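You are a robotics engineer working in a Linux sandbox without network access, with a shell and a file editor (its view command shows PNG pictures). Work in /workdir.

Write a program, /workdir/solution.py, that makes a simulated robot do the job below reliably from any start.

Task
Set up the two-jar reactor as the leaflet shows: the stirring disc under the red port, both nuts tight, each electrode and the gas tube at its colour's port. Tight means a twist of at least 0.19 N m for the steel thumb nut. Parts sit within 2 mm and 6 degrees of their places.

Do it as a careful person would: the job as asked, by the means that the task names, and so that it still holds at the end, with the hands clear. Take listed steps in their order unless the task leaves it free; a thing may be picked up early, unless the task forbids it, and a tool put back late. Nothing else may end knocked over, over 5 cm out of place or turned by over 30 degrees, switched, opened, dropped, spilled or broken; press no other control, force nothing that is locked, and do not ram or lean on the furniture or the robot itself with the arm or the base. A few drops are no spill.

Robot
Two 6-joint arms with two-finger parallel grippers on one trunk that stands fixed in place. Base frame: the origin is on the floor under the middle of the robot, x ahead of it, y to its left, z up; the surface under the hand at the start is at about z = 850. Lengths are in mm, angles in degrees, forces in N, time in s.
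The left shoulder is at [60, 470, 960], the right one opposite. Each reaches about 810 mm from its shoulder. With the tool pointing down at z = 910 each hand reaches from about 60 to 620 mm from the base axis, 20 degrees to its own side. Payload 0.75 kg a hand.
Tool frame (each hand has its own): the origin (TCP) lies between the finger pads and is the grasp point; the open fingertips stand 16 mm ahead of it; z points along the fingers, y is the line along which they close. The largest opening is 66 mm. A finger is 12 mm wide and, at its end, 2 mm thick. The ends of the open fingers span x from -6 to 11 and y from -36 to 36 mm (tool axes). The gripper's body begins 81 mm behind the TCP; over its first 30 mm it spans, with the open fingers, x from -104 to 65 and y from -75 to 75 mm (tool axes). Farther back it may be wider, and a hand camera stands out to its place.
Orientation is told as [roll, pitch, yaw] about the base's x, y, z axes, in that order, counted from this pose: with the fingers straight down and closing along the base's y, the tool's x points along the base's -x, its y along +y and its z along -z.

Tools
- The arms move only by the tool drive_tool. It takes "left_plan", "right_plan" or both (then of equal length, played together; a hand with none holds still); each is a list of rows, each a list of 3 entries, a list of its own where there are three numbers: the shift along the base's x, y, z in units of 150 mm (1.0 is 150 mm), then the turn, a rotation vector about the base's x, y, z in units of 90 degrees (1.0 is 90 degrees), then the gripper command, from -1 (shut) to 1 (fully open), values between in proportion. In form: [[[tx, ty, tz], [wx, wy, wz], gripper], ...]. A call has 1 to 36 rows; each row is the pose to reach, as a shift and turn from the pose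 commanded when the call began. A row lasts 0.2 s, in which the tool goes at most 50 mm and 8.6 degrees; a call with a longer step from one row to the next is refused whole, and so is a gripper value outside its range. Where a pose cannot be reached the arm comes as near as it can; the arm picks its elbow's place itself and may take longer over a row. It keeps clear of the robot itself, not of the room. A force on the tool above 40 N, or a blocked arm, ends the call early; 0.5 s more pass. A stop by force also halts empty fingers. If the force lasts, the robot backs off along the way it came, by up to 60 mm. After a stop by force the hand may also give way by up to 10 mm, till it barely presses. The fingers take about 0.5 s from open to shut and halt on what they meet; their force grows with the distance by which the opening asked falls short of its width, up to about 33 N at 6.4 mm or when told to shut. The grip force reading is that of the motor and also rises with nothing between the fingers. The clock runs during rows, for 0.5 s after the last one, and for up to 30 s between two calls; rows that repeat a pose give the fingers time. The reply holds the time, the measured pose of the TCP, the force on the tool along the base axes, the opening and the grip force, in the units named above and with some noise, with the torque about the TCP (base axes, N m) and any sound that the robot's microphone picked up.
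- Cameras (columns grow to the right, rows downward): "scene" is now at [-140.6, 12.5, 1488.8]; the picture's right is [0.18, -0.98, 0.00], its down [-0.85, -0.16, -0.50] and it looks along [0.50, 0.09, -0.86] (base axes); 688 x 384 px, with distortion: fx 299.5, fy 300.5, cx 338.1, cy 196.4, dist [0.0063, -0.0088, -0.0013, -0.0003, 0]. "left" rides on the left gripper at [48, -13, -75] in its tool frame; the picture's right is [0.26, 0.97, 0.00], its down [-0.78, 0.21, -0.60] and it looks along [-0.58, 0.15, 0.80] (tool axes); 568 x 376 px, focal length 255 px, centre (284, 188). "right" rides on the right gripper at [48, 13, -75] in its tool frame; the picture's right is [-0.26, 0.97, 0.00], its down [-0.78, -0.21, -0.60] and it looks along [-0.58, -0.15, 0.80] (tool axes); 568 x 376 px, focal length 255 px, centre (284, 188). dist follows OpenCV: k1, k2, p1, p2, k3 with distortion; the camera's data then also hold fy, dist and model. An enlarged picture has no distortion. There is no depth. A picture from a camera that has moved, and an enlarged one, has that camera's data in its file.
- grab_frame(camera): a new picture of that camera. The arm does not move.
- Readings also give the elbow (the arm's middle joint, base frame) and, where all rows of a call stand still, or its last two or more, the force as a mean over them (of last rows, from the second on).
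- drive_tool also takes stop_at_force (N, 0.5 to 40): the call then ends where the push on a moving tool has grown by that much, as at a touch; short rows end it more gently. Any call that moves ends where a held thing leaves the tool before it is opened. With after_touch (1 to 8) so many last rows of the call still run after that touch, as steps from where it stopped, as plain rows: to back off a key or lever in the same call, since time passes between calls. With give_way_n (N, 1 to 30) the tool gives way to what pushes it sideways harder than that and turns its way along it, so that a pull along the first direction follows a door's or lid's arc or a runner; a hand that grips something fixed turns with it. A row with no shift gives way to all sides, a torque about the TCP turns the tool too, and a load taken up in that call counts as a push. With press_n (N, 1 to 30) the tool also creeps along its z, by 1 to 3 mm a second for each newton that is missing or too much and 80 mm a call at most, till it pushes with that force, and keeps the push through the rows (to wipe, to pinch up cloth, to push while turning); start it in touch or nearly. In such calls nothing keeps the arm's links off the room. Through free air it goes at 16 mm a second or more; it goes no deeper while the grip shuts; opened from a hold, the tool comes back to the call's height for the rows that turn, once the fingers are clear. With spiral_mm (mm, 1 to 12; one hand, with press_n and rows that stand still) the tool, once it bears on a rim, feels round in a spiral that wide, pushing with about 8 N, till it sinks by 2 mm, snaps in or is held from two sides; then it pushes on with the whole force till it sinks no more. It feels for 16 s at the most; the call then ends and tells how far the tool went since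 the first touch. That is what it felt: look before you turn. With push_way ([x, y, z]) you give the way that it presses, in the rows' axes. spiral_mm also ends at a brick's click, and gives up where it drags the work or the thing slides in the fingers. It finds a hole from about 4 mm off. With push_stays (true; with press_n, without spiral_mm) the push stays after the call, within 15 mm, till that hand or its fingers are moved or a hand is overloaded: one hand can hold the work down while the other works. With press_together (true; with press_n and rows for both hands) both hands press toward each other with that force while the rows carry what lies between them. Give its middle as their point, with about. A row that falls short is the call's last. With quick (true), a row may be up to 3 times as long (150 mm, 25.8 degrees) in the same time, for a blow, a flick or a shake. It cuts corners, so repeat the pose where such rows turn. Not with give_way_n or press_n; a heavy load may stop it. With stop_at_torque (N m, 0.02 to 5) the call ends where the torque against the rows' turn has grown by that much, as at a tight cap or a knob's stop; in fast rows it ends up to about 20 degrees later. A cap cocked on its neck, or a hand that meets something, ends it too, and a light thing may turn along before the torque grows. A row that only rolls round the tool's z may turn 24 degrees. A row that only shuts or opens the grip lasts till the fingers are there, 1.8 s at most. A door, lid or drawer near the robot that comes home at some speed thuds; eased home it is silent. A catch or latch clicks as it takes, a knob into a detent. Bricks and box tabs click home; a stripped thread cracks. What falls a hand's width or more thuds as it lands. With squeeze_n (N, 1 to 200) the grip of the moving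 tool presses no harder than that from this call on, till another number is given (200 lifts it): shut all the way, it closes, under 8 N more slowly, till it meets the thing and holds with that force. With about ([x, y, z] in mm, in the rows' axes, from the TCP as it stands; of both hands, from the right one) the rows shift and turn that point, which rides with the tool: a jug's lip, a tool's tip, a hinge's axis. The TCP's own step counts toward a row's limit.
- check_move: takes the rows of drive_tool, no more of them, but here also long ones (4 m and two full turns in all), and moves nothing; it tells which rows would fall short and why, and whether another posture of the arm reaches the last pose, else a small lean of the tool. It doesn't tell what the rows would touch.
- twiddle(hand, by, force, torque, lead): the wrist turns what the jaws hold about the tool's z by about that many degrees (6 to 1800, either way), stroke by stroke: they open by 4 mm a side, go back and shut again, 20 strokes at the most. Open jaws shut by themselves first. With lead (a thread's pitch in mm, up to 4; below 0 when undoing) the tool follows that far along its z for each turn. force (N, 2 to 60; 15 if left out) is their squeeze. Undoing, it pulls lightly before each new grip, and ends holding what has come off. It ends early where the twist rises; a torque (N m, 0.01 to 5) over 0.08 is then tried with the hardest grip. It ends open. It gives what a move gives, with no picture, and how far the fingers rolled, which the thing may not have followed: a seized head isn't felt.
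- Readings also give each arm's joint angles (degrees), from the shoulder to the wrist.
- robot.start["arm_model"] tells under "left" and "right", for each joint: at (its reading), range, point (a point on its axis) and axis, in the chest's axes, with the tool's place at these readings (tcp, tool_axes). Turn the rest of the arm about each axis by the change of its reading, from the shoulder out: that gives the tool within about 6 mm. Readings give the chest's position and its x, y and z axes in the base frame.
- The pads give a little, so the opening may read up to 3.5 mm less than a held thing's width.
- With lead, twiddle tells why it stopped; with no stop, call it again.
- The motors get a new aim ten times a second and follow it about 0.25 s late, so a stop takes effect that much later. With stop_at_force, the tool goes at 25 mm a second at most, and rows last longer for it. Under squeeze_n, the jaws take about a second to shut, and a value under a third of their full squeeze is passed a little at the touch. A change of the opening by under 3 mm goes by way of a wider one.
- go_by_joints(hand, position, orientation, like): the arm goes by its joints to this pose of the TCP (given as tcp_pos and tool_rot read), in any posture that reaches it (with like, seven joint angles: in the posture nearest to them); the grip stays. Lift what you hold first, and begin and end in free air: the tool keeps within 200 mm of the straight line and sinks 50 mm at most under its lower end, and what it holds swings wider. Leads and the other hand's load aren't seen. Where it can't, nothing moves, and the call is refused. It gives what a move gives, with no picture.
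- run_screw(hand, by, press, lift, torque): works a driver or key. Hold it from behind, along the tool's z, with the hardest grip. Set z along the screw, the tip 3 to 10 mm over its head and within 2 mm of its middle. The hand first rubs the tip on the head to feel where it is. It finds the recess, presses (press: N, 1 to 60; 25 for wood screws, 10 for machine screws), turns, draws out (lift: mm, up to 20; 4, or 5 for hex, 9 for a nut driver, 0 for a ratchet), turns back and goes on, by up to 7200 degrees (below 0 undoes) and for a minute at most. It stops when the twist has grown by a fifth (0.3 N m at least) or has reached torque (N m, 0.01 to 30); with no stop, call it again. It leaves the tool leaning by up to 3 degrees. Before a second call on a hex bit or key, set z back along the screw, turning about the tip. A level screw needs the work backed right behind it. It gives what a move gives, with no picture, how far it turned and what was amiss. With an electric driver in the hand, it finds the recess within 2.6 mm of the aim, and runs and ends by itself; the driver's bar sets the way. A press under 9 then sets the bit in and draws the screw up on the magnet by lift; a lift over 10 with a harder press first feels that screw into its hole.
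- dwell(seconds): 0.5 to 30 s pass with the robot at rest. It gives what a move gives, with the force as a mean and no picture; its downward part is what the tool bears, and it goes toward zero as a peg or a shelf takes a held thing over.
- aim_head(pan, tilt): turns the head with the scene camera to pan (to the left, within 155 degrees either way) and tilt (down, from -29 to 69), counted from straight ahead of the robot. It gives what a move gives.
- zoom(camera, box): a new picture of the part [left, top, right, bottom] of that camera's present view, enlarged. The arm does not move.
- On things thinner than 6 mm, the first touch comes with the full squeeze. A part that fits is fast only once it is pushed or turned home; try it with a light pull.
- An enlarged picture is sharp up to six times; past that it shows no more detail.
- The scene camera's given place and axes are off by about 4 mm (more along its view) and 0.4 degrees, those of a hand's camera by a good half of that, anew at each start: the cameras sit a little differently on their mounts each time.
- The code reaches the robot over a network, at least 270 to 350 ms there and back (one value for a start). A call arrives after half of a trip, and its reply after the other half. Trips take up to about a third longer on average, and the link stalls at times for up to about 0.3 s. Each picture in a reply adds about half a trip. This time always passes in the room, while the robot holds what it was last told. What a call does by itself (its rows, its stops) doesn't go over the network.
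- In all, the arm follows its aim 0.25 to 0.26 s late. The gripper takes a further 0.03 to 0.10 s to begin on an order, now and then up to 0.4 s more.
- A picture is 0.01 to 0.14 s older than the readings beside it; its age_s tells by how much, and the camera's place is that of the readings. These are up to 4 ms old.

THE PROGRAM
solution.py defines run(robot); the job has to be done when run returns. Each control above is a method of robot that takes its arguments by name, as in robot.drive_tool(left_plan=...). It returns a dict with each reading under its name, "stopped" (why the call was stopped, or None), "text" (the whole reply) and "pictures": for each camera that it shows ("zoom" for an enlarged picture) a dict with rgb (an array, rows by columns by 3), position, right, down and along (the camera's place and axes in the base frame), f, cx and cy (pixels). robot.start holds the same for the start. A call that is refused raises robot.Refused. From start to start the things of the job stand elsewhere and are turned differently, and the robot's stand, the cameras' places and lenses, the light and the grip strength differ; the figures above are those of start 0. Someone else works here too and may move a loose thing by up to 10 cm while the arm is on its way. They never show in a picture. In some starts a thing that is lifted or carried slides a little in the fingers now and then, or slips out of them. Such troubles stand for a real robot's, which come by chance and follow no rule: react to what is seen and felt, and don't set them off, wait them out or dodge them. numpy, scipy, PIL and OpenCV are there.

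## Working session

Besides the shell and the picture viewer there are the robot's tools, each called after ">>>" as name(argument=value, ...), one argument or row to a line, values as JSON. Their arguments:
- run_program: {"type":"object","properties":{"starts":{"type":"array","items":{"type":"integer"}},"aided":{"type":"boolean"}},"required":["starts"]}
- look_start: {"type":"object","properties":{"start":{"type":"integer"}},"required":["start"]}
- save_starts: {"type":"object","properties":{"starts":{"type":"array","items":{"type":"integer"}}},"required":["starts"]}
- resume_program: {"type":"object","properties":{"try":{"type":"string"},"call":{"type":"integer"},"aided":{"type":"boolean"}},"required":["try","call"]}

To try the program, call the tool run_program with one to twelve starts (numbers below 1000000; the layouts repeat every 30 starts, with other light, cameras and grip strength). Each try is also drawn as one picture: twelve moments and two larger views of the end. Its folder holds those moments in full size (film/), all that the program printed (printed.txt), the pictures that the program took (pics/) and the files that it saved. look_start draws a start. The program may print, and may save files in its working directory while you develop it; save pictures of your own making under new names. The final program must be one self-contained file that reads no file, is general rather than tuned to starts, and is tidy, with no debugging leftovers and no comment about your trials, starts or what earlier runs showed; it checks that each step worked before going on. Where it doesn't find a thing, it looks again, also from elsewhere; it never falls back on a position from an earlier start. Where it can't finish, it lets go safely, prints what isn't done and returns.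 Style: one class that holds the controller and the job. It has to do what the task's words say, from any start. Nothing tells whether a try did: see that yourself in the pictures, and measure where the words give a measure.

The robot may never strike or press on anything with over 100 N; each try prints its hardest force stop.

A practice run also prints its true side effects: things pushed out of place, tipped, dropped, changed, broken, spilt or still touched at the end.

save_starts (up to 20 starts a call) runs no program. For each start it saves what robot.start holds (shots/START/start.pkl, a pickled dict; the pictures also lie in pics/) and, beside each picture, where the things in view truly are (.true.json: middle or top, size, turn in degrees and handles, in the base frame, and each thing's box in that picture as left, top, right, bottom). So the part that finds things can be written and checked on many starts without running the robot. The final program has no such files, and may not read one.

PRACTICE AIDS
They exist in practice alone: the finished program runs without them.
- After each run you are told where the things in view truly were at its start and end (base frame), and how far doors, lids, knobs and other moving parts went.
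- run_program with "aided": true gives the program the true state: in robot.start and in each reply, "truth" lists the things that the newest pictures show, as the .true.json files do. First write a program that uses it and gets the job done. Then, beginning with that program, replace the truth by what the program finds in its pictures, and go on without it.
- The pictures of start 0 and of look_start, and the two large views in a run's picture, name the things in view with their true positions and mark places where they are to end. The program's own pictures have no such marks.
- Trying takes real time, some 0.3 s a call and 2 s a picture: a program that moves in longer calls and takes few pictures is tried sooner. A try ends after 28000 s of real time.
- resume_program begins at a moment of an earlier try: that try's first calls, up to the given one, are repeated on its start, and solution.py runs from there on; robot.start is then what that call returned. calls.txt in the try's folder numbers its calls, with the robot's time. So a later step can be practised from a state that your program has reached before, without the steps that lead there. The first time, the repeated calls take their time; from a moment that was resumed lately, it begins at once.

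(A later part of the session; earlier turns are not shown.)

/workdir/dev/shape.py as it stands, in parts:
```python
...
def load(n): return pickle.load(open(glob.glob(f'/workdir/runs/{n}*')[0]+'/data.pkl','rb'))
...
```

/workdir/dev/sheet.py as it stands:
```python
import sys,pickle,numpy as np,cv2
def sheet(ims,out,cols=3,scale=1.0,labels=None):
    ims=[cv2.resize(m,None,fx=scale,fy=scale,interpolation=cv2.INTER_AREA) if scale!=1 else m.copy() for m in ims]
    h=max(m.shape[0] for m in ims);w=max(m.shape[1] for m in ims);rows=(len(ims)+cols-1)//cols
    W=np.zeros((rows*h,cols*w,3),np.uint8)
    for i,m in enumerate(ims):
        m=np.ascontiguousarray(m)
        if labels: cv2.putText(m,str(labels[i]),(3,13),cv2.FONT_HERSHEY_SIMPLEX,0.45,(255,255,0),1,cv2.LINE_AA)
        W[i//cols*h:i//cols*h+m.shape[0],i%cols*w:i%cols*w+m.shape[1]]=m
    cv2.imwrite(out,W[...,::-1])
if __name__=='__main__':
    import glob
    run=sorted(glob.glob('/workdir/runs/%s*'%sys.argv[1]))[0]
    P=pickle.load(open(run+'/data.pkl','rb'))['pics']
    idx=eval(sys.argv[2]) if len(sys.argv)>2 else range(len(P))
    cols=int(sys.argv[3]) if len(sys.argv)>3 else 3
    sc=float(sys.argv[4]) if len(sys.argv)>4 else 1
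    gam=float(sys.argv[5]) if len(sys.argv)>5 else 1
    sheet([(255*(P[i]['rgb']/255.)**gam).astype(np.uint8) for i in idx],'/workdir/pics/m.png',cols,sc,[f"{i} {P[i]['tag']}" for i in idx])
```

```bash
cd /workdir && for k in 15 19; do echo == $k; grep -n -A28 "plan disc" runs/026_start$k/log.txt | cut -c1-220 | tail -60; done
```

```text
== 15
150:237 514s plan disc left 20 2.15 [13.0 280.2 0.0 0.0 0.0 -0.0] [0.0 52.0 18.0 0.0 0.0 -45.0] 0
151-239 525s look l sc 0.71 n 35 [0.3 -0.4 -0.4 -0.0 -0.0 0.0]
152-240 525s see_disc sc 0.82 n 63 [0.3 -5.4 0.1 0.1 -0.1 0.0] True [13.3 274.8 0.2 0.1 -0.1 0.0] 0.65
153-243 529s see_disc sc 0.70 n 62 [0.1 0.0 0.1 0.0 -0.0 0.0] True [13.4 274.8 0.3 0.1 -0.1 0.0] 0.65
154-249 537s grip [-0.2 0.4 0.3 0.0 -0.0 0.3] 18.00
155-250 539s checkpoint
156-252 544s held sc 0.48 n 39 [-0.1 0.3 0.2 0.2 0.0 0.0] sc 0.62 n 39 [-0.3 0.4 0.6 2.7 2.8 -0.1]
157-253 544s look l sc 0.50 n 739 [-0.4 0.2 0.1 0.1 -0.0 -0.1]
158-254 544s host sc 0.62 n 783 [-1.3 0.2 -0.0 0.0 0.0 0.4]
159-263 560s over [0.4 -1.4 49.2 -0.3 -0.4 -0.4] [5.5 -7.8 9.4] 18.90
160-268 567s look l sc 0.68 n 924 [-0.3 -0.2 0.1 -0.1 -0.0 -0.0]
161-269 567s host sc 0.65 n 880 [0.3 -0.0 0.1 -0.0 -0.0 -0.3]
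162-269 567s sits_disc sc 0.32 n 64 [3.9 17.7 -0.0 -0.1 -0.0 0.0]
163-271 572s look l sc 0.71 n 1006 [-0.1 0.1 -0.0 -0.0 -0.0 0.0]
164-272 572s host sc 0.66 n 973 [0.0 0.4 -0.0 0.0 0.0 -0.0]
165-272 572s sits_disc sc 0.29 n 63 [2.2 15.8 -0.0 -0.1 -0.0 0.0]
166-274 580s look l sc 0.57 n 758 [-0.5 -0.4 -0.1 -0.1 0.0 -0.0]
167-275 580s host sc 0.63 n 843 [-0.7 -0.2 0.3 0.0 -0.0 0.0]
168-275 580s sits_disc sc 0.32 n 63 [1.8 18.9 0.1 -0.0 -0.0 -0.0]
169-275 580s truth [('disc', '[-3.0 69.0 28.0]', 90), ('jar stand', '[0.0 0.0 57.0]', 0)]
170-275 580s checkpoint
171-275 580s plan collar left 40 8.50 [83.4 362.6 -0.0 -0.1 0.1 -0.0] [0.0 -52.0 77.0 0.0 0.0 -60.0] 0
172-277 589s look l sc 0.75 n 33 [0.1 -0.0 0.1 0.0 -0.0 0.0]
173-278 589s see_collar sc 0.74 n 176 [-0.2 -3.0 0.6 0.1 -0.0 -0.1] True [83.2 359.7 0.6 -0.0 0.0 -0.1] 0.87
174-280 593s see_collar sc 0.67 n 174 [-0.3 -1.6 -0.4 0.1 0.1 -0.0] True [82.9 358.1 0.1 0.1 0.1 -0.1] 0.87
175-284 599s grip [-0.1 -0.5 0.2 -0.1 -0.2 -0.3] 56.10
176-285 601s checkpoint
177-287 609s held sc 0.63 n 160 [0.0 0.5 -0.5 -0.0 -0.2 0.1] sc 0.65 n 160 [-0.0 0.5 -0.5 -0.0 -0.2 0.1]
178-288 609s look l sc 0.67 n 563 [0.1 -0.0 -0.1 0.0 -0.0 -0.0]
== 19
95:147 295s plan disc left 0 0.00 [-2.1 396.1 -2.7 -18.8 0.2 -0.0] [-60.0 180.0 0.0 0.0 0.0 180.0] 0
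96-149 305s look l sc 0.53 n 60 [-0.2 -0.1 -0.2 -0.0 0.0 -0.0]
97-150 305s see_disc sc 0.80 n 62 [-1.2 1.9 -0.1 0.0 0.0 -0.0] True [-3.3 397.9 -0.1 0.0 0.0 -0.0] 0.76
98-153 311s see_disc sc 0.56 n 61 [1.1 -1.3 0.3 0.5 0.2 -0.0] True [-2.2 396.7 -2.4 -18.7 0.2 -0.0] 0.76
99-157 319s grip [-1.5 0.1 -1.4 0.1 0.3 -0.1] 18.80
100-158 320s checkpoint
101-161 330s held sc 0.35 n 39 [-0.1 -0.1 0.1 -0.0 -0.1 0.0] sc 0.40 n 43 [0.5 -0.1 1.8 -0.0 -0.6 0.0] sc 0.54 n 42 [1.9 -0.0 0.5 0.1 14.6 -0.1]
102-162 330s look l sc 0.66 n 48 [0.4 -1.0 0.4 -0.0 -0.0 0.0]
103-163 330s host sc 0.70 n 43 [-0.0 -0.1 0.0 0.0 -0.0 0.0]
104:170 344s plan disc left 0 0.00 [-60.0 179.9 0.0 0.0 0.0 -180.0] [0.0 52.0 18.0 0.0 0.0 0.0] 0
105-172 347s look l sc 0.74 n 185 [-0.4 -0.0 -0.2 0.1 0.0 -0.0]
106-173 347s see_disc sc 0.70 n 62 [2.8 -0.4 -0.0 0.0 -0.0 0.0] True [-57.2 179.6 -0.0 -0.0 0.0 -180.0] 
107-176 351s see_disc sc 0.79 n 62 [-0.9 -0.8 -0.1 0.0 0.0 -0.1] True [-58.1 178.8 -0.1 -0.1 -0.0 179.9] 
108-185 362s grip [1.6 -1.6 0.9 -0.4 -0.5 -0.0] 18.10
109-186 364s checkpoint
110-189 375s held sc 0.55 n 36 [0.4 0.0 0.2 0.1 -0.2 -0.0] sc 0.63 n 39 [-1.2 0.0 0.9 -0.1 -5.5 -0.1]
111-190 375s look l sc 0.62 n 669 [0.0 -0.2 0.0 -0.0 -0.0 0.0]
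112-191 375s host sc 0.57 n 1087 [0.1 0.0 0.2 0.0 -0.0 -0.0]
113-197 387s over [-0.5 -0.4 44.3 -0.1 0.1 0.0] [-0.6 0.0 0.6] 20.88
114-202 395s look l sc 0.64 n 752 [0.1 -0.2 -0.1 0.1 0.0 0.0]
115-203 395s host sc 0.54 n 881 [0.0 0.2 0.2 0.0 0.0 0.0]
116-203 395s sits_disc sc 0.32 n 61 [13.3 -6.2 0.0 0.0 0.0 0.0]
117-205 401s look l sc 0.65 n 828 [0.1 -0.1 0.1 0.0 -0.0 0.0]
118-206 401s host sc 0.57 n 953 [-0.0 0.4 0.2 0.0 0.0 -0.0]
119-206 401s sits_disc sc 0.34 n 62 [13.2 -5.5 0.0 0.0 0.0 -0.0]
120-208 409s look l sc 0.67 n 548 [0.2 -0.0 -0.2 0.0 -0.0 -0.0]
121-209 409s host sc 0.56 n 612 [-0.0 0.1 0.1 0.0 0.0 -0.0]
122-209 409s sits_disc sc 0.31 n 60 [15.8 -7.0 0.0 0.0 0.1 -0.0]
123-209 409s truth [('disc', '[15.0 45.0 28.0]', 116), ('jar stand', '[0.0 0.0 57.0]', 0)]
124-209 409s checkpoint
125-209 409s plan collar left 0 0.00 [-28.1 276.0 -0.0 -0.3 0.0 1.0] [0.0 -52.0 77.0 0.0 0.0 45.0] 0
126-211 418s look l sc 1.00 n 44 [-0.0 0.1 0.2 0.0 -0.0 0.0]
127-212 418s see_collar sc 0.75 n 175 [0.5 -0.7 -0.1 -0.0 0.0 0.1] True [-27.7 275.2 -0.1 -0.3 0.0 1.1] 0.75
128-214 421s see_collar sc 0.76 n 175 [-0.0 0.1 -0.1 -0.0 0.0 -0.0] True [-27.7 275.3 -0.2 -0.3 0.0 1.1] 0.75
129-222 432s grip [0.8 0.6 1.1 0.3 -0.5 0.3] 57.00
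130-223 434s checkpoint
131-225 440s held sc 0.69 n 167 [-0.6 -0.2 0.0 0.1 0.1 -0.0] sc 0.69 n 167 [-0.6 -0.2 0.0 0.1 0.1 -0.0]
132-226 440s look l sc 0.57 n 735 [-0.0 -0.4 0.1 -0.0 0.0 -0.0]
```

View /workdir/runs/026_start0/film.png

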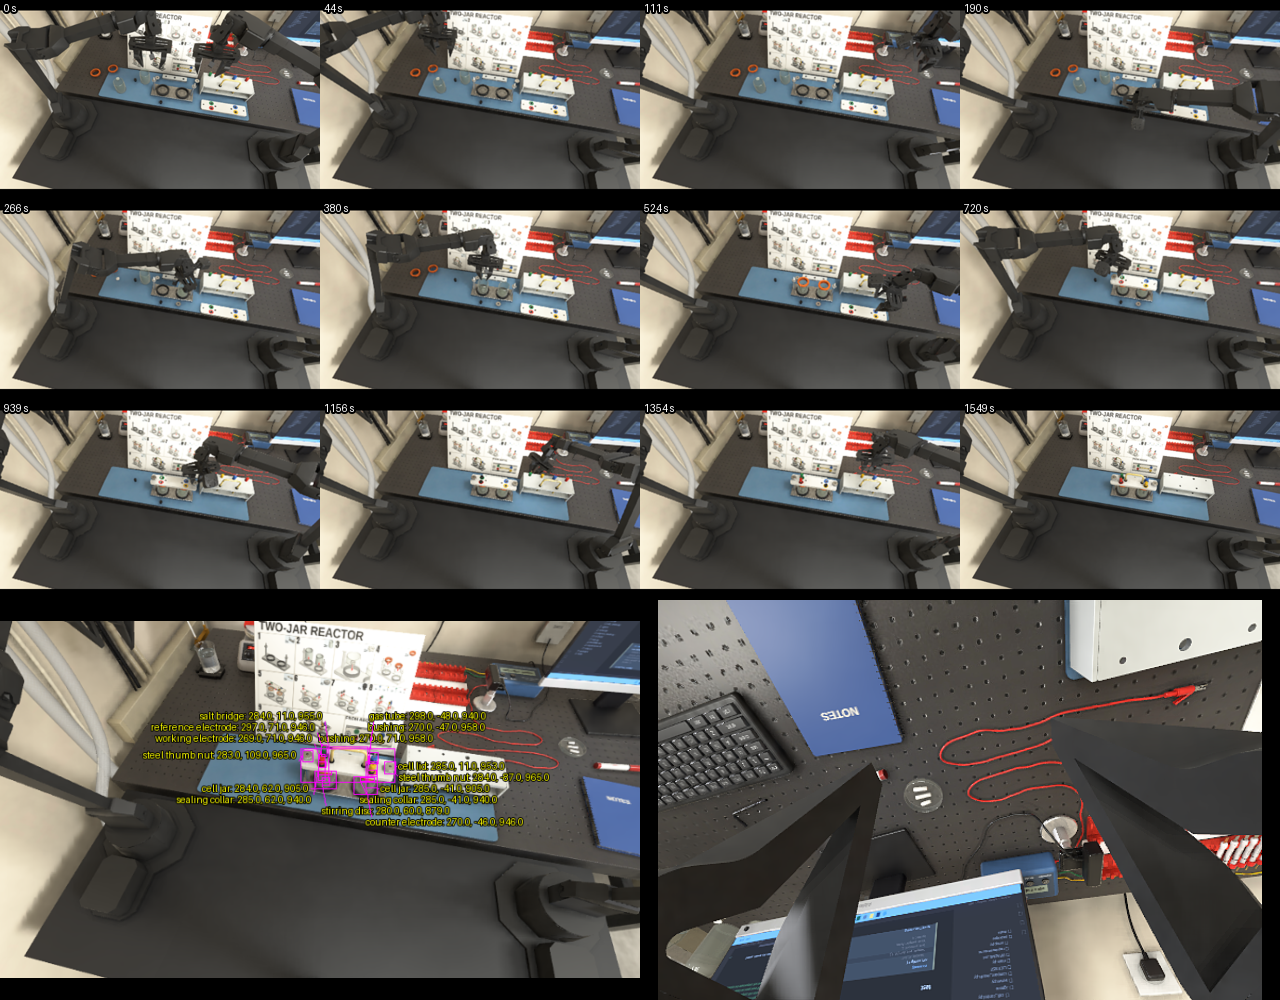

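```bash
cd /workdir && for k in 0 1 2 3 4 13 15 19; do echo == $k; grep -E "plan disc|over|sits_disc|truth .*disc" runs/026_start$k/log.txt | cut -c1-200; done; cat dev/ov.py; ls runs/026_start19/ov | sed -n 60,90p
```

```text
== 0
171 332s plan disc left 0 0.00 [37.6 321.3 0.0 0.0 -0.0 -0.0] [0.0 52.0 18.0 0.0 0.0 0.0] 0
197 376s over [0.9 -0.5 43.9 -0.0 -0.1 -0.2] [-0.1 -2.0 -0.6] 21.45
203 383s sits_disc sc 0.61 n 57 [-3.5 -2.2 -0.0 -0.0 -0.0 -0.0]
203 383s truth [('disc', '[-4.0 50.0 23.0]', 0), ('jar stand', '[0.0 0.0 57.0]', 0)]
== 1
202 362s plan disc left 0 0.00 [10.4 290.1 -0.0 0.0 -0.0 0.0] [0.0 52.0 18.0 0.0 0.0 -165.0] 0
211 401s plan disc left 5 0.15 [-58.7 242.5 -0.0 -0.0 0.0 0.0] [0.0 52.0 18.0 0.0 0.0 -75.0] 0
231 438s over [-0.5 -0.4 43.5 -0.1 0.2 -0.1] [-0.1 -0.4 1.6] 22.16
236 444s sits_disc sc 0.62 n 63 [-9.1 -4.4 0.0 0.1 -0.0 -0.0]
236 444s truth [('disc', '[-9.0 48.0 23.0]', 0), ('jar stand', '[0.0 0.0 57.0]', 0)]
== 2
277 655s plan disc left 0 0.09 [-0.1 399.1 -3.5 -16.5 -0.5 0.0] [-60.0 180.0 0.0 0.0 0.0 60.0] 0
298 696s plan disc left 0 0.09 [-60.0 180.0 0.0 0.0 0.0 60.0] [0.0 52.0 18.0 0.0 0.0 -165.0] 0
321 737s over [-0.3 -0.5 40.4 -0.0 0.1 -0.4] [2.7 -2.3 -0.9] 24.64
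327 744s sits_disc sc 0.60 n 57 [1.7 -0.6 -0.0 -0.1 0.1 -0.0]
327 744s truth [('disc', '[2.0 51.0 23.0]', 0)]
860 1634s truth [('jar', '[2.0 -52.0 49.0]', 0), ('collar', '[3.0 51.0 84.0]', 0), ('jar', '[2.0 52.0 49.0]', 0), ('collar', '[2.0 -53.0 84.0]', 0), ('disc', '[4.0 51.0 23.0]', 0), ('lid', '[2.0 1.0 9
860 1634s truth [('jar', '[2.0 -52.0 49.0]', 0), ('collar', '[3.0 51.0 84.0]', 0), ('jar', '[2.0 52.0 49.0]', 0), ('collar', '[2.0 -53.0 84.0]', 0), ('disc', '[4.0 51.0 23.0]', 0), ('lid', '[2.0 1.0 9
860 1634s truth [('jar', '[2.0 -52.0 49.0]', 0), ('collar', '[3.0 51.0 84.0]', 0), ('jar', '[2.0 52.0 49.0]', 0), ('collar', '[2.0 -53.0 84.0]', 0), ('disc', '[4.0 51.0 23.0]', 0), ('lid', '[2.0 1.0 9
860 1634s truth [('jar', '[2.0 -52.0 49.0]', 0), ('collar', '[3.0 51.0 84.0]', 0), ('jar', '[2.0 52.0 49.0]', 0), ('collar', '[2.0 -53.0 84.0]', 0), ('disc', '[4.0 51.0 23.0]', 0), ('lid', '[2.0 1.0 9
860 1634s truth [('jar', '[2.0 -52.0 49.0]', 0), ('collar', '[3.0 51.0 84.0]', 0), ('jar', '[2.0 52.0 49.0]', 0), ('collar', '[2.0 -53.0 84.0]', 0), ('disc', '[4.0 51.0 23.0]', 0), ('lid', '[2.0 1.0 9
== 3
182 368s plan disc left 10 0.71 [37.3 331.4 0.1 0.0 0.0 0.0] [0.0 52.0 18.0 0.0 0.0 -60.0] 0
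211 419s over [0.5 0.3 45.4 0.3 -0.2 0.0] [-2.2 3.9 -1.9] 20.71
216 424s sits_disc sc 0.55 n 63 [0.4 0.7 -0.0 0.0 0.0 -0.0]
216 424s truth [('disc', '[0.0 53.0 23.0]', 0)]
498 918s truth [('jar', '[1.0 -51.0 49.0]', 0), ('collar', '[2.0 -51.0 84.0]', 0), ('jar', '[2.0 53.0 49.0]', 0), ('collar', '[2.0 53.0 84.0]', 0), ('disc', '[2.0 54.0 23.0]', 0), ('lid', '[2.0 1.0 97
554 1006s truth [('jar', '[36.0 -32.0 49.0]', 0), ('collar', '[36.0 -32.0 84.0]', 0), ('jar', '[21.0 70.0 49.0]', 0), ('collar', '[21.0 71.0 84.0]', 0), ('disc', '[22.0 72.0 23.0]', 0), ('lid', '[29.0
564 1028s truth [('jar', '[36.0 -32.0 49.0]', 0), ('collar', '[36.0 -32.0 84.0]', 0), ('jar', '[21.0 70.0 49.0]', 0), ('collar', '[21.0 71.0 84.0]', 0), ('disc', '[22.0 72.0 23.0]', 0), ('lid', '[29.0
573 1051s truth [('jar', '[36.0 -32.0 49.0]', 0), ('collar', '[36.0 -32.0 84.0]', 0), ('jar', '[21.0 70.0 49.0]', 0), ('collar', '[21.0 71.0 84.0]', 0), ('disc', '[22.0 72.0 23.0]', 0), ('lid', '[29.0
582 1073s truth [('jar', '[36.0 -32.0 49.0]', 0), ('collar', '[36.0 -32.0 84.0]', 0), ('jar', '[21.0 70.0 49.0]', 0), ('collar', '[21.0 71.0 84.0]', 0), ('disc', '[22.0 72.0 23.0]', 0), ('lid', '[29.0
== 4
184 398s plan disc left 0 0.09 [39.7 317.0 0.2 -0.1 0.0 -0.0] [0.0 52.0 18.0 0.0 0.0 -165.0] 0
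215 455s over [0.9 -0.5 42.4 0.0 -0.1 0.2] [1.9 -3.2 -0.3] 22.43
221 462s sits_disc sc 0.67 n 59 [2.8 -0.6 -0.1 -0.0 0.1 -0.0]
221 462s truth [('disc', '[3.0 51.0 23.0]', 0)]
== 13
129 261s plan disc left 10 0.52 [21.9 352.3 0.0 -0.0 -0.0 0.0] [0.0 52.0 18.0 0.0 0.0 -45.0] 0
152 304s over [0.2 0.3 43.4 0.1 0.1 -0.0] [-3.2 2.6 -1.5] 21.61
157 310s sits_disc sc 0.61 n 63 [1.9 -1.7 0.0 -0.0 -0.1 -0.0]
157 310s truth [('disc', '[1.0 52.0 23.0]', 0)]
== 15
113 255s truth [('jar', '[-13.0 199.0 35.0]', 0), ('collar', '[-27.0 467.0 1.0]', 0), ('jar', '[70.0 180.0 35.0]', 0), ('collar', '[83.0 362.0 7.0]', 0), ('disc', '[13.0 277.0 5.0]', 0), ('lid', '[-63
237 514s plan disc left 20 2.15 [13.0 280.2 0.0 0.0 0.0 -0.0] [0.0 52.0 18.0 0.0 0.0 -45.0] 0
263 560s over [0.4 -1.4 49.2 -0.3 -0.4 -0.4] [5.5 -7.8 9.4] 18.90
269 567s sits_disc sc 0.32 n 64 [3.9 17.7 -0.0 -0.1 -0.0 0.0]
272 572s sits_disc sc 0.29 n 63 [2.2 15.8 -0.0 -0.1 -0.0 0.0]
275 580s sits_disc sc 0.32 n 63 [1.8 18.9 0.1 -0.0 -0.0 -0.0]
275 580s truth [('disc', '[-3.0 69.0 28.0]', 90), ('jar stand', '[0.0 0.0 57.0]', 0)]
== 19
147 295s plan disc left 0 0.00 [-2.1 396.1 -2.7 -18.8 0.2 -0.0] [-60.0 180.0 0.0 0.0 0.0 180.0] 0
170 344s plan disc left 0 0.00 [-60.0 179.9 0.0 0.0 0.0 -180.0] [0.0 52.0 18.0 0.0 0.0 0.0] 0
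197 387s over [-0.5 -0.4 44.3 -0.1 0.1 0.0] [-0.6 0.0 0.6] 20.88
203 395s sits_disc sc 0.32 n 61 [13.3 -6.2 0.0 0.0 0.0 0.0]
206 401s sits_disc sc 0.34 n 62 [13.2 -5.5 0.0 0.0 0.0 -0.0]
209 409s sits_disc sc 0.31 n 60 [15.8 -7.0 0.0 0.0 0.1 -0.0]
209 409s truth [('disc', '[15.0 45.0 28.0]', 116), ('jar stand', '[0.0 0.0 57.0]', 0)]
686 1216s truth [('jar', '[0.0 -54.0 49.0]', 0), ('collar', '[1.0 -55.0 84.0]', 0), ('jar', '[2.0 50.0 49.0]', 0), ('collar', '[3.0 50.0 84.0]', 0), ('disc', '[17.0 43.0 28.0]', 116), ('lid', '[1.0 -1
import sys,glob,os,cv2
from sheet import sheet
run=sorted(glob.glob('/workdir/runs/%s*'%sys.argv[1]),key=len)[0];fs=[]
if os.path.exists('/workdir/pics/m.png'): os.remove('/workdir/pics/m.png')
for a in sys.argv[2].split(','): fs+=sorted(glob.glob(run+'/'+a[1:]+'*.png' if a[0]=='/' else run+'/ov/*'+a+'*'))
sheet([cv2.imread(f)[...,::-1] for f in fs],'/workdir/pics/m.png',int(sys.argv[3]) if len(sys.argv)>3 else 3,float(sys.argv[4]) if len(sys.argv)>4 else 1,[os.path.basename(f)[:-4] for f in fs])
161_held.jpg
162_look.jpg
163_host.jpg
172_look.jpg
173_see_disc.jpg
176_see_disc.jpg
189_held.jpg
190_look.jpg
191_host.jpg
202_look.jpg
203_host.jpg
203_sits_disc.jpg
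205_look.jpg
206_host.jpg
206_sits_disc.jpg
208_look.jpg
209_host.jpg
209_sits_disc.jpg
211_look.jpg
212_see_collar.jpg
214_see_collar.jpg
225_held.jpg
226_look.jpg
227_host.jpg
245_look.jpg
246_host.jpg
246_sits_collar.jpg
248_look.jpg
249_see_collar.jpg
251_see_collar.jpg
258_held.jpg
```

```bash
cd /workdir && python3 - <<'E'
import cv2,numpy as np
fs=['runs/026_start19/ov/189_held.jpg','runs/026_start19/ov/203_sits_disc.jpg','runs/026_start19/ov/209_sits_disc.jpg','runs/026_start15/ov/252_held.jpg','runs/026_start15/ov/269_sits_disc.jpg','runs/026_start15/ov/275_sits_disc.jpg']
im=[cv2.resize(cv2.imread(f),(568,376)) for f in fs]
cv2.imwrite('pics/m.png',np.vstack([np.hstack(im[:3]),np.hstack(im[3:])]))
E
sed -n '/^19[0-9] /p;/^20[0-2] /p' runs/026_start19/calls.log | cut -c1-300
```

```text
190 374.8 grab_frame {'camera': 'left'} None | taken
191 374.8 zoom {'camera': 'left', 'box': [144.36110468494138, 4.320022310515526, 471.04457623298737, 220.57527812401077]} None | 1.74 times; it has an f, cx and cy of its own
192 380.7 drive_tool {'left_plan': 1} None | left joints allow a turn about the tool's z of: [230.0, -110.0]
193 382.2 drive_tool {'left_plan': 3} None | left joints allow a turn about the tool's z of: [230.0, -120.0]
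194 383.2 drive_tool {'left_plan': 1} None | left joints allow a turn about the tool's z of: [230.0, -120.0]
195 385.1 drive_tool {'left_plan': 5} None | left joints allow a turn about the tool's z of: [230.0, -120.0]
196 386.1 drive_tool {'left_plan': 1} None | left joints allow a turn about the tool's z of: [230.0, -120.0]
197 387.3 drive_tool {'left_plan': 1} None | left joints allow a turn about the tool's z of: [230.0, -120.0]
198 389.2 drive_tool {'left_plan': 2} None | left joints allow a turn about the tool's z of: [230.0, -120.0]
199 391.3 drive_tool {'left_plan': 6} None | left joints allow a turn about the tool's z of: [230.0, -110.0]
200 392.8 drive_tool {'left_plan': 3} None | left joints allow a turn about the tool's z of: [230.0, -110.0]
201 394.6 drive_tool {'left_plan': 1} None | left joints allow a turn about the tool's z of: [220.0, -120.0]
202 394.6 grab_frame {'camera': 'left'} None | taken
```

View /workdir/pics/m.png

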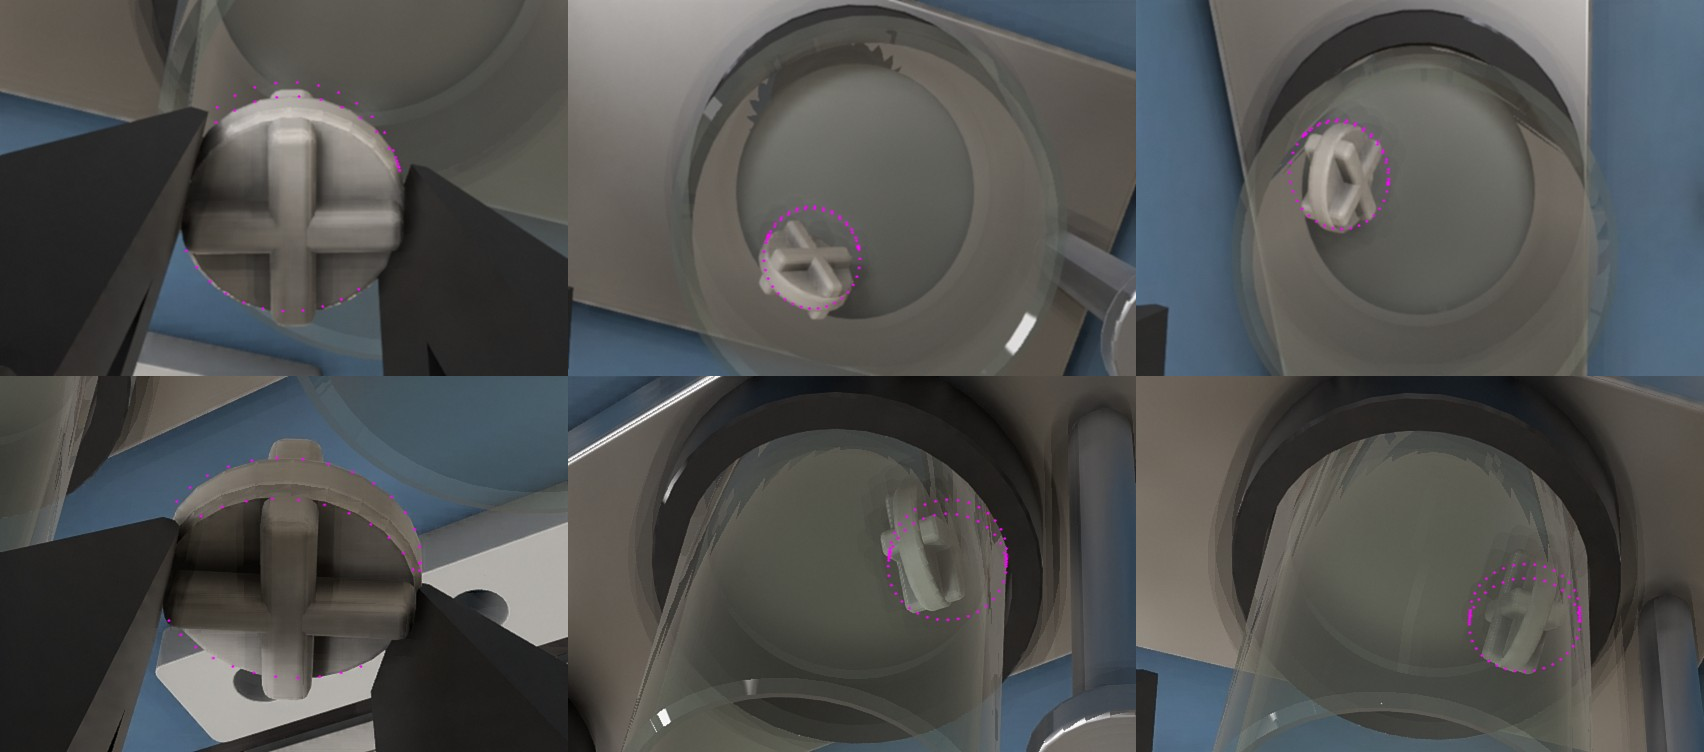

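```bash
cd /workdir && ls runs/026_start0 runs/026_start0/film | head -70; python3 - <<'E'
import json,glob
f=glob.glob('shots/0/pics/*scene*.true.json')[0]
d=json.load(open(f))
print(type(d), d.keys() if isinstance(d,dict) else '')
for t in (d if isinstance(d,list) else d.get('things')):
    if 'disc' in t['name'] or 'jar' in t['name']: print(t)
E
```

```text
runs/026_start0:
calls.log
calls.txt
ck105.pkl
ck130.pkl
ck145.pkl
ck171.pkl
ck182.pkl
ck203.pkl
ck213.pkl
ck247.pkl
ck260.pkl
ck281.pkl
ck293.pkl
ck317.pkl
ck330.pkl
ck353.pkl
ck359.pkl
ck464.pkl
ck48.pkl
ck489.pkl
ck495.pkl
ck587.pkl
ck608.pkl
ck619.pkl
ck639.pkl
ck652.pkl
ck674.pkl
ck688.pkl
ck715.pkl
ck726.pkl
ck757.pkl
ck768.pkl
ck792.pkl
ck805.pkl
ck839.pkl
ck84.pkl
ck850.pkl
ck877.pkl
film
film.png
log.txt
ov
pics
printed.txt
solution.py
views.pkl

runs/026_start0/film:
00_0s.png
01_44s.png
02_111s.png
03_190s.png
04_266s.png
05_380s.png
06_524s.png
07_720s.png
08_939s.png
09_1156s.png
10_1354s.png
11_1549s.png
<class 'dict'> dict_keys(['time_s', 'things'])
{'name': 'cell jar', 'centre': [257.0, 287.0, 891.0], 'size': [57.0, 57.0, 70.0], 'yaw': -3.0, 'tilt': 0, 'foot_top_z': [856.0, 926.0], 'box': [243, 144, 272, 179]}
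{'name': 'cell jar', 'centre': [341.0, 171.0, 891.0], 'size': [57.0, 57.0, 70.0], 'yaw': 94.0, 'tilt': 0, 'foot_top_z': [856.0, 926.0], 'box': [299, 126, 323, 160]}
{'name': 'stirring disc', 'centre': [323.0, 330.0, 861.0], 'size': [20.0, 20.0, 10.0], 'yaw': 68.0, 'tilt': 0, 'foot_top_z': [856.0, 866.0], 'box': [249, 143, 257, 150]}
```

```bash
cd /workdir && python3 - <<'E'
import cv2,numpy as np,re
ims=[]
for k in (0,1,2,3,4,13):
    L=open(f'runs/026_start{k}/log.txt').read().split('\n')
    i=[j for j,l in enumerate(L) if ' over ' in l][0]
    n=[l for l in L[:i] if ' held ' in l][-1];print(k,n, [l for l in L[:i] if ' grip ' in l][-1])
    ims.append(cv2.resize(cv2.imread(f'runs/026_start{k}/ov/%03d_held.jpg'%int(n.split()[0])),(400,265)))
a=cv2.imread('start0/pics/000_scene.png');print(a.shape)
top=np.vstack([np.hstack(ims[:3]),np.hstack(ims[3:])])
cv2.imwrite('pics/m.png',top)
E
```

```text
0 184 358s held sc 0.55 n 34 [-0.2 0.0 -0.1 -0.0 0.2 0.0] sc 0.69 n 40 [-1.2 0.0 -0.5 -0.1 -5.3 -0.1] 181 351s grip [-0.8 -0.1 -0.2 -0.2 0.2 -0.2] 18.20
1 224 426s held sc 0.58 n 37 [0.2 -0.5 0.5 0.5 0.1 -0.0] sc 0.66 n 37 [0.3 -1.4 -1.1 3.5 1.1 -0.1] 221 418s grip [0.0 1.2 -2.1 0.2 -0.2 -0.0] 18.70
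2 312 723s held sc 0.47 n 43 [-0.4 -0.0 -0.2 0.2 -0.5 -0.0] sc 0.53 n 38 [-0.4 -0.2 0.5 1.0 -4.1 -0.0] sc 0.56 n 38 [-0.3 -0.2 0.6 1.0 -4.3 -0.0] 308 708s grip [-0.5 0.4 -0.8 0.3 0.2 0.2] 18.80
3 200 402s held sc 0.45 n 34 [0.2 -0.3 0.4 -0.6 -0.3 0.0] sc 0.62 n 33 [0.5 -0.7 0.7 2.9 1.6 -0.1] 197 394s grip [-0.8 1.0 0.5 0.0 0.3 -0.1] 18.40
4 203 436s held sc 0.65 n 35 [0.5 -0.1 0.0 -0.0 0.1 0.0] sc 0.68 n 33 [-0.1 -0.1 0.8 1.2 -5.0 -0.0] 199 423s grip [-0.6 0.5 -0.0 0.1 -0.0 -0.0] 18.20
13 142 290s held sc 0.42 n 35 [-0.2 0.2 -0.3 0.6 0.4 -0.0] sc 0.55 n 36 [-0.8 1.0 1.6 0.7 0.6 -0.0] 139 282s grip [0.4 -1.1 -1.0 0.1 0.1 0.1] 18.20
(384, 688, 3)
```

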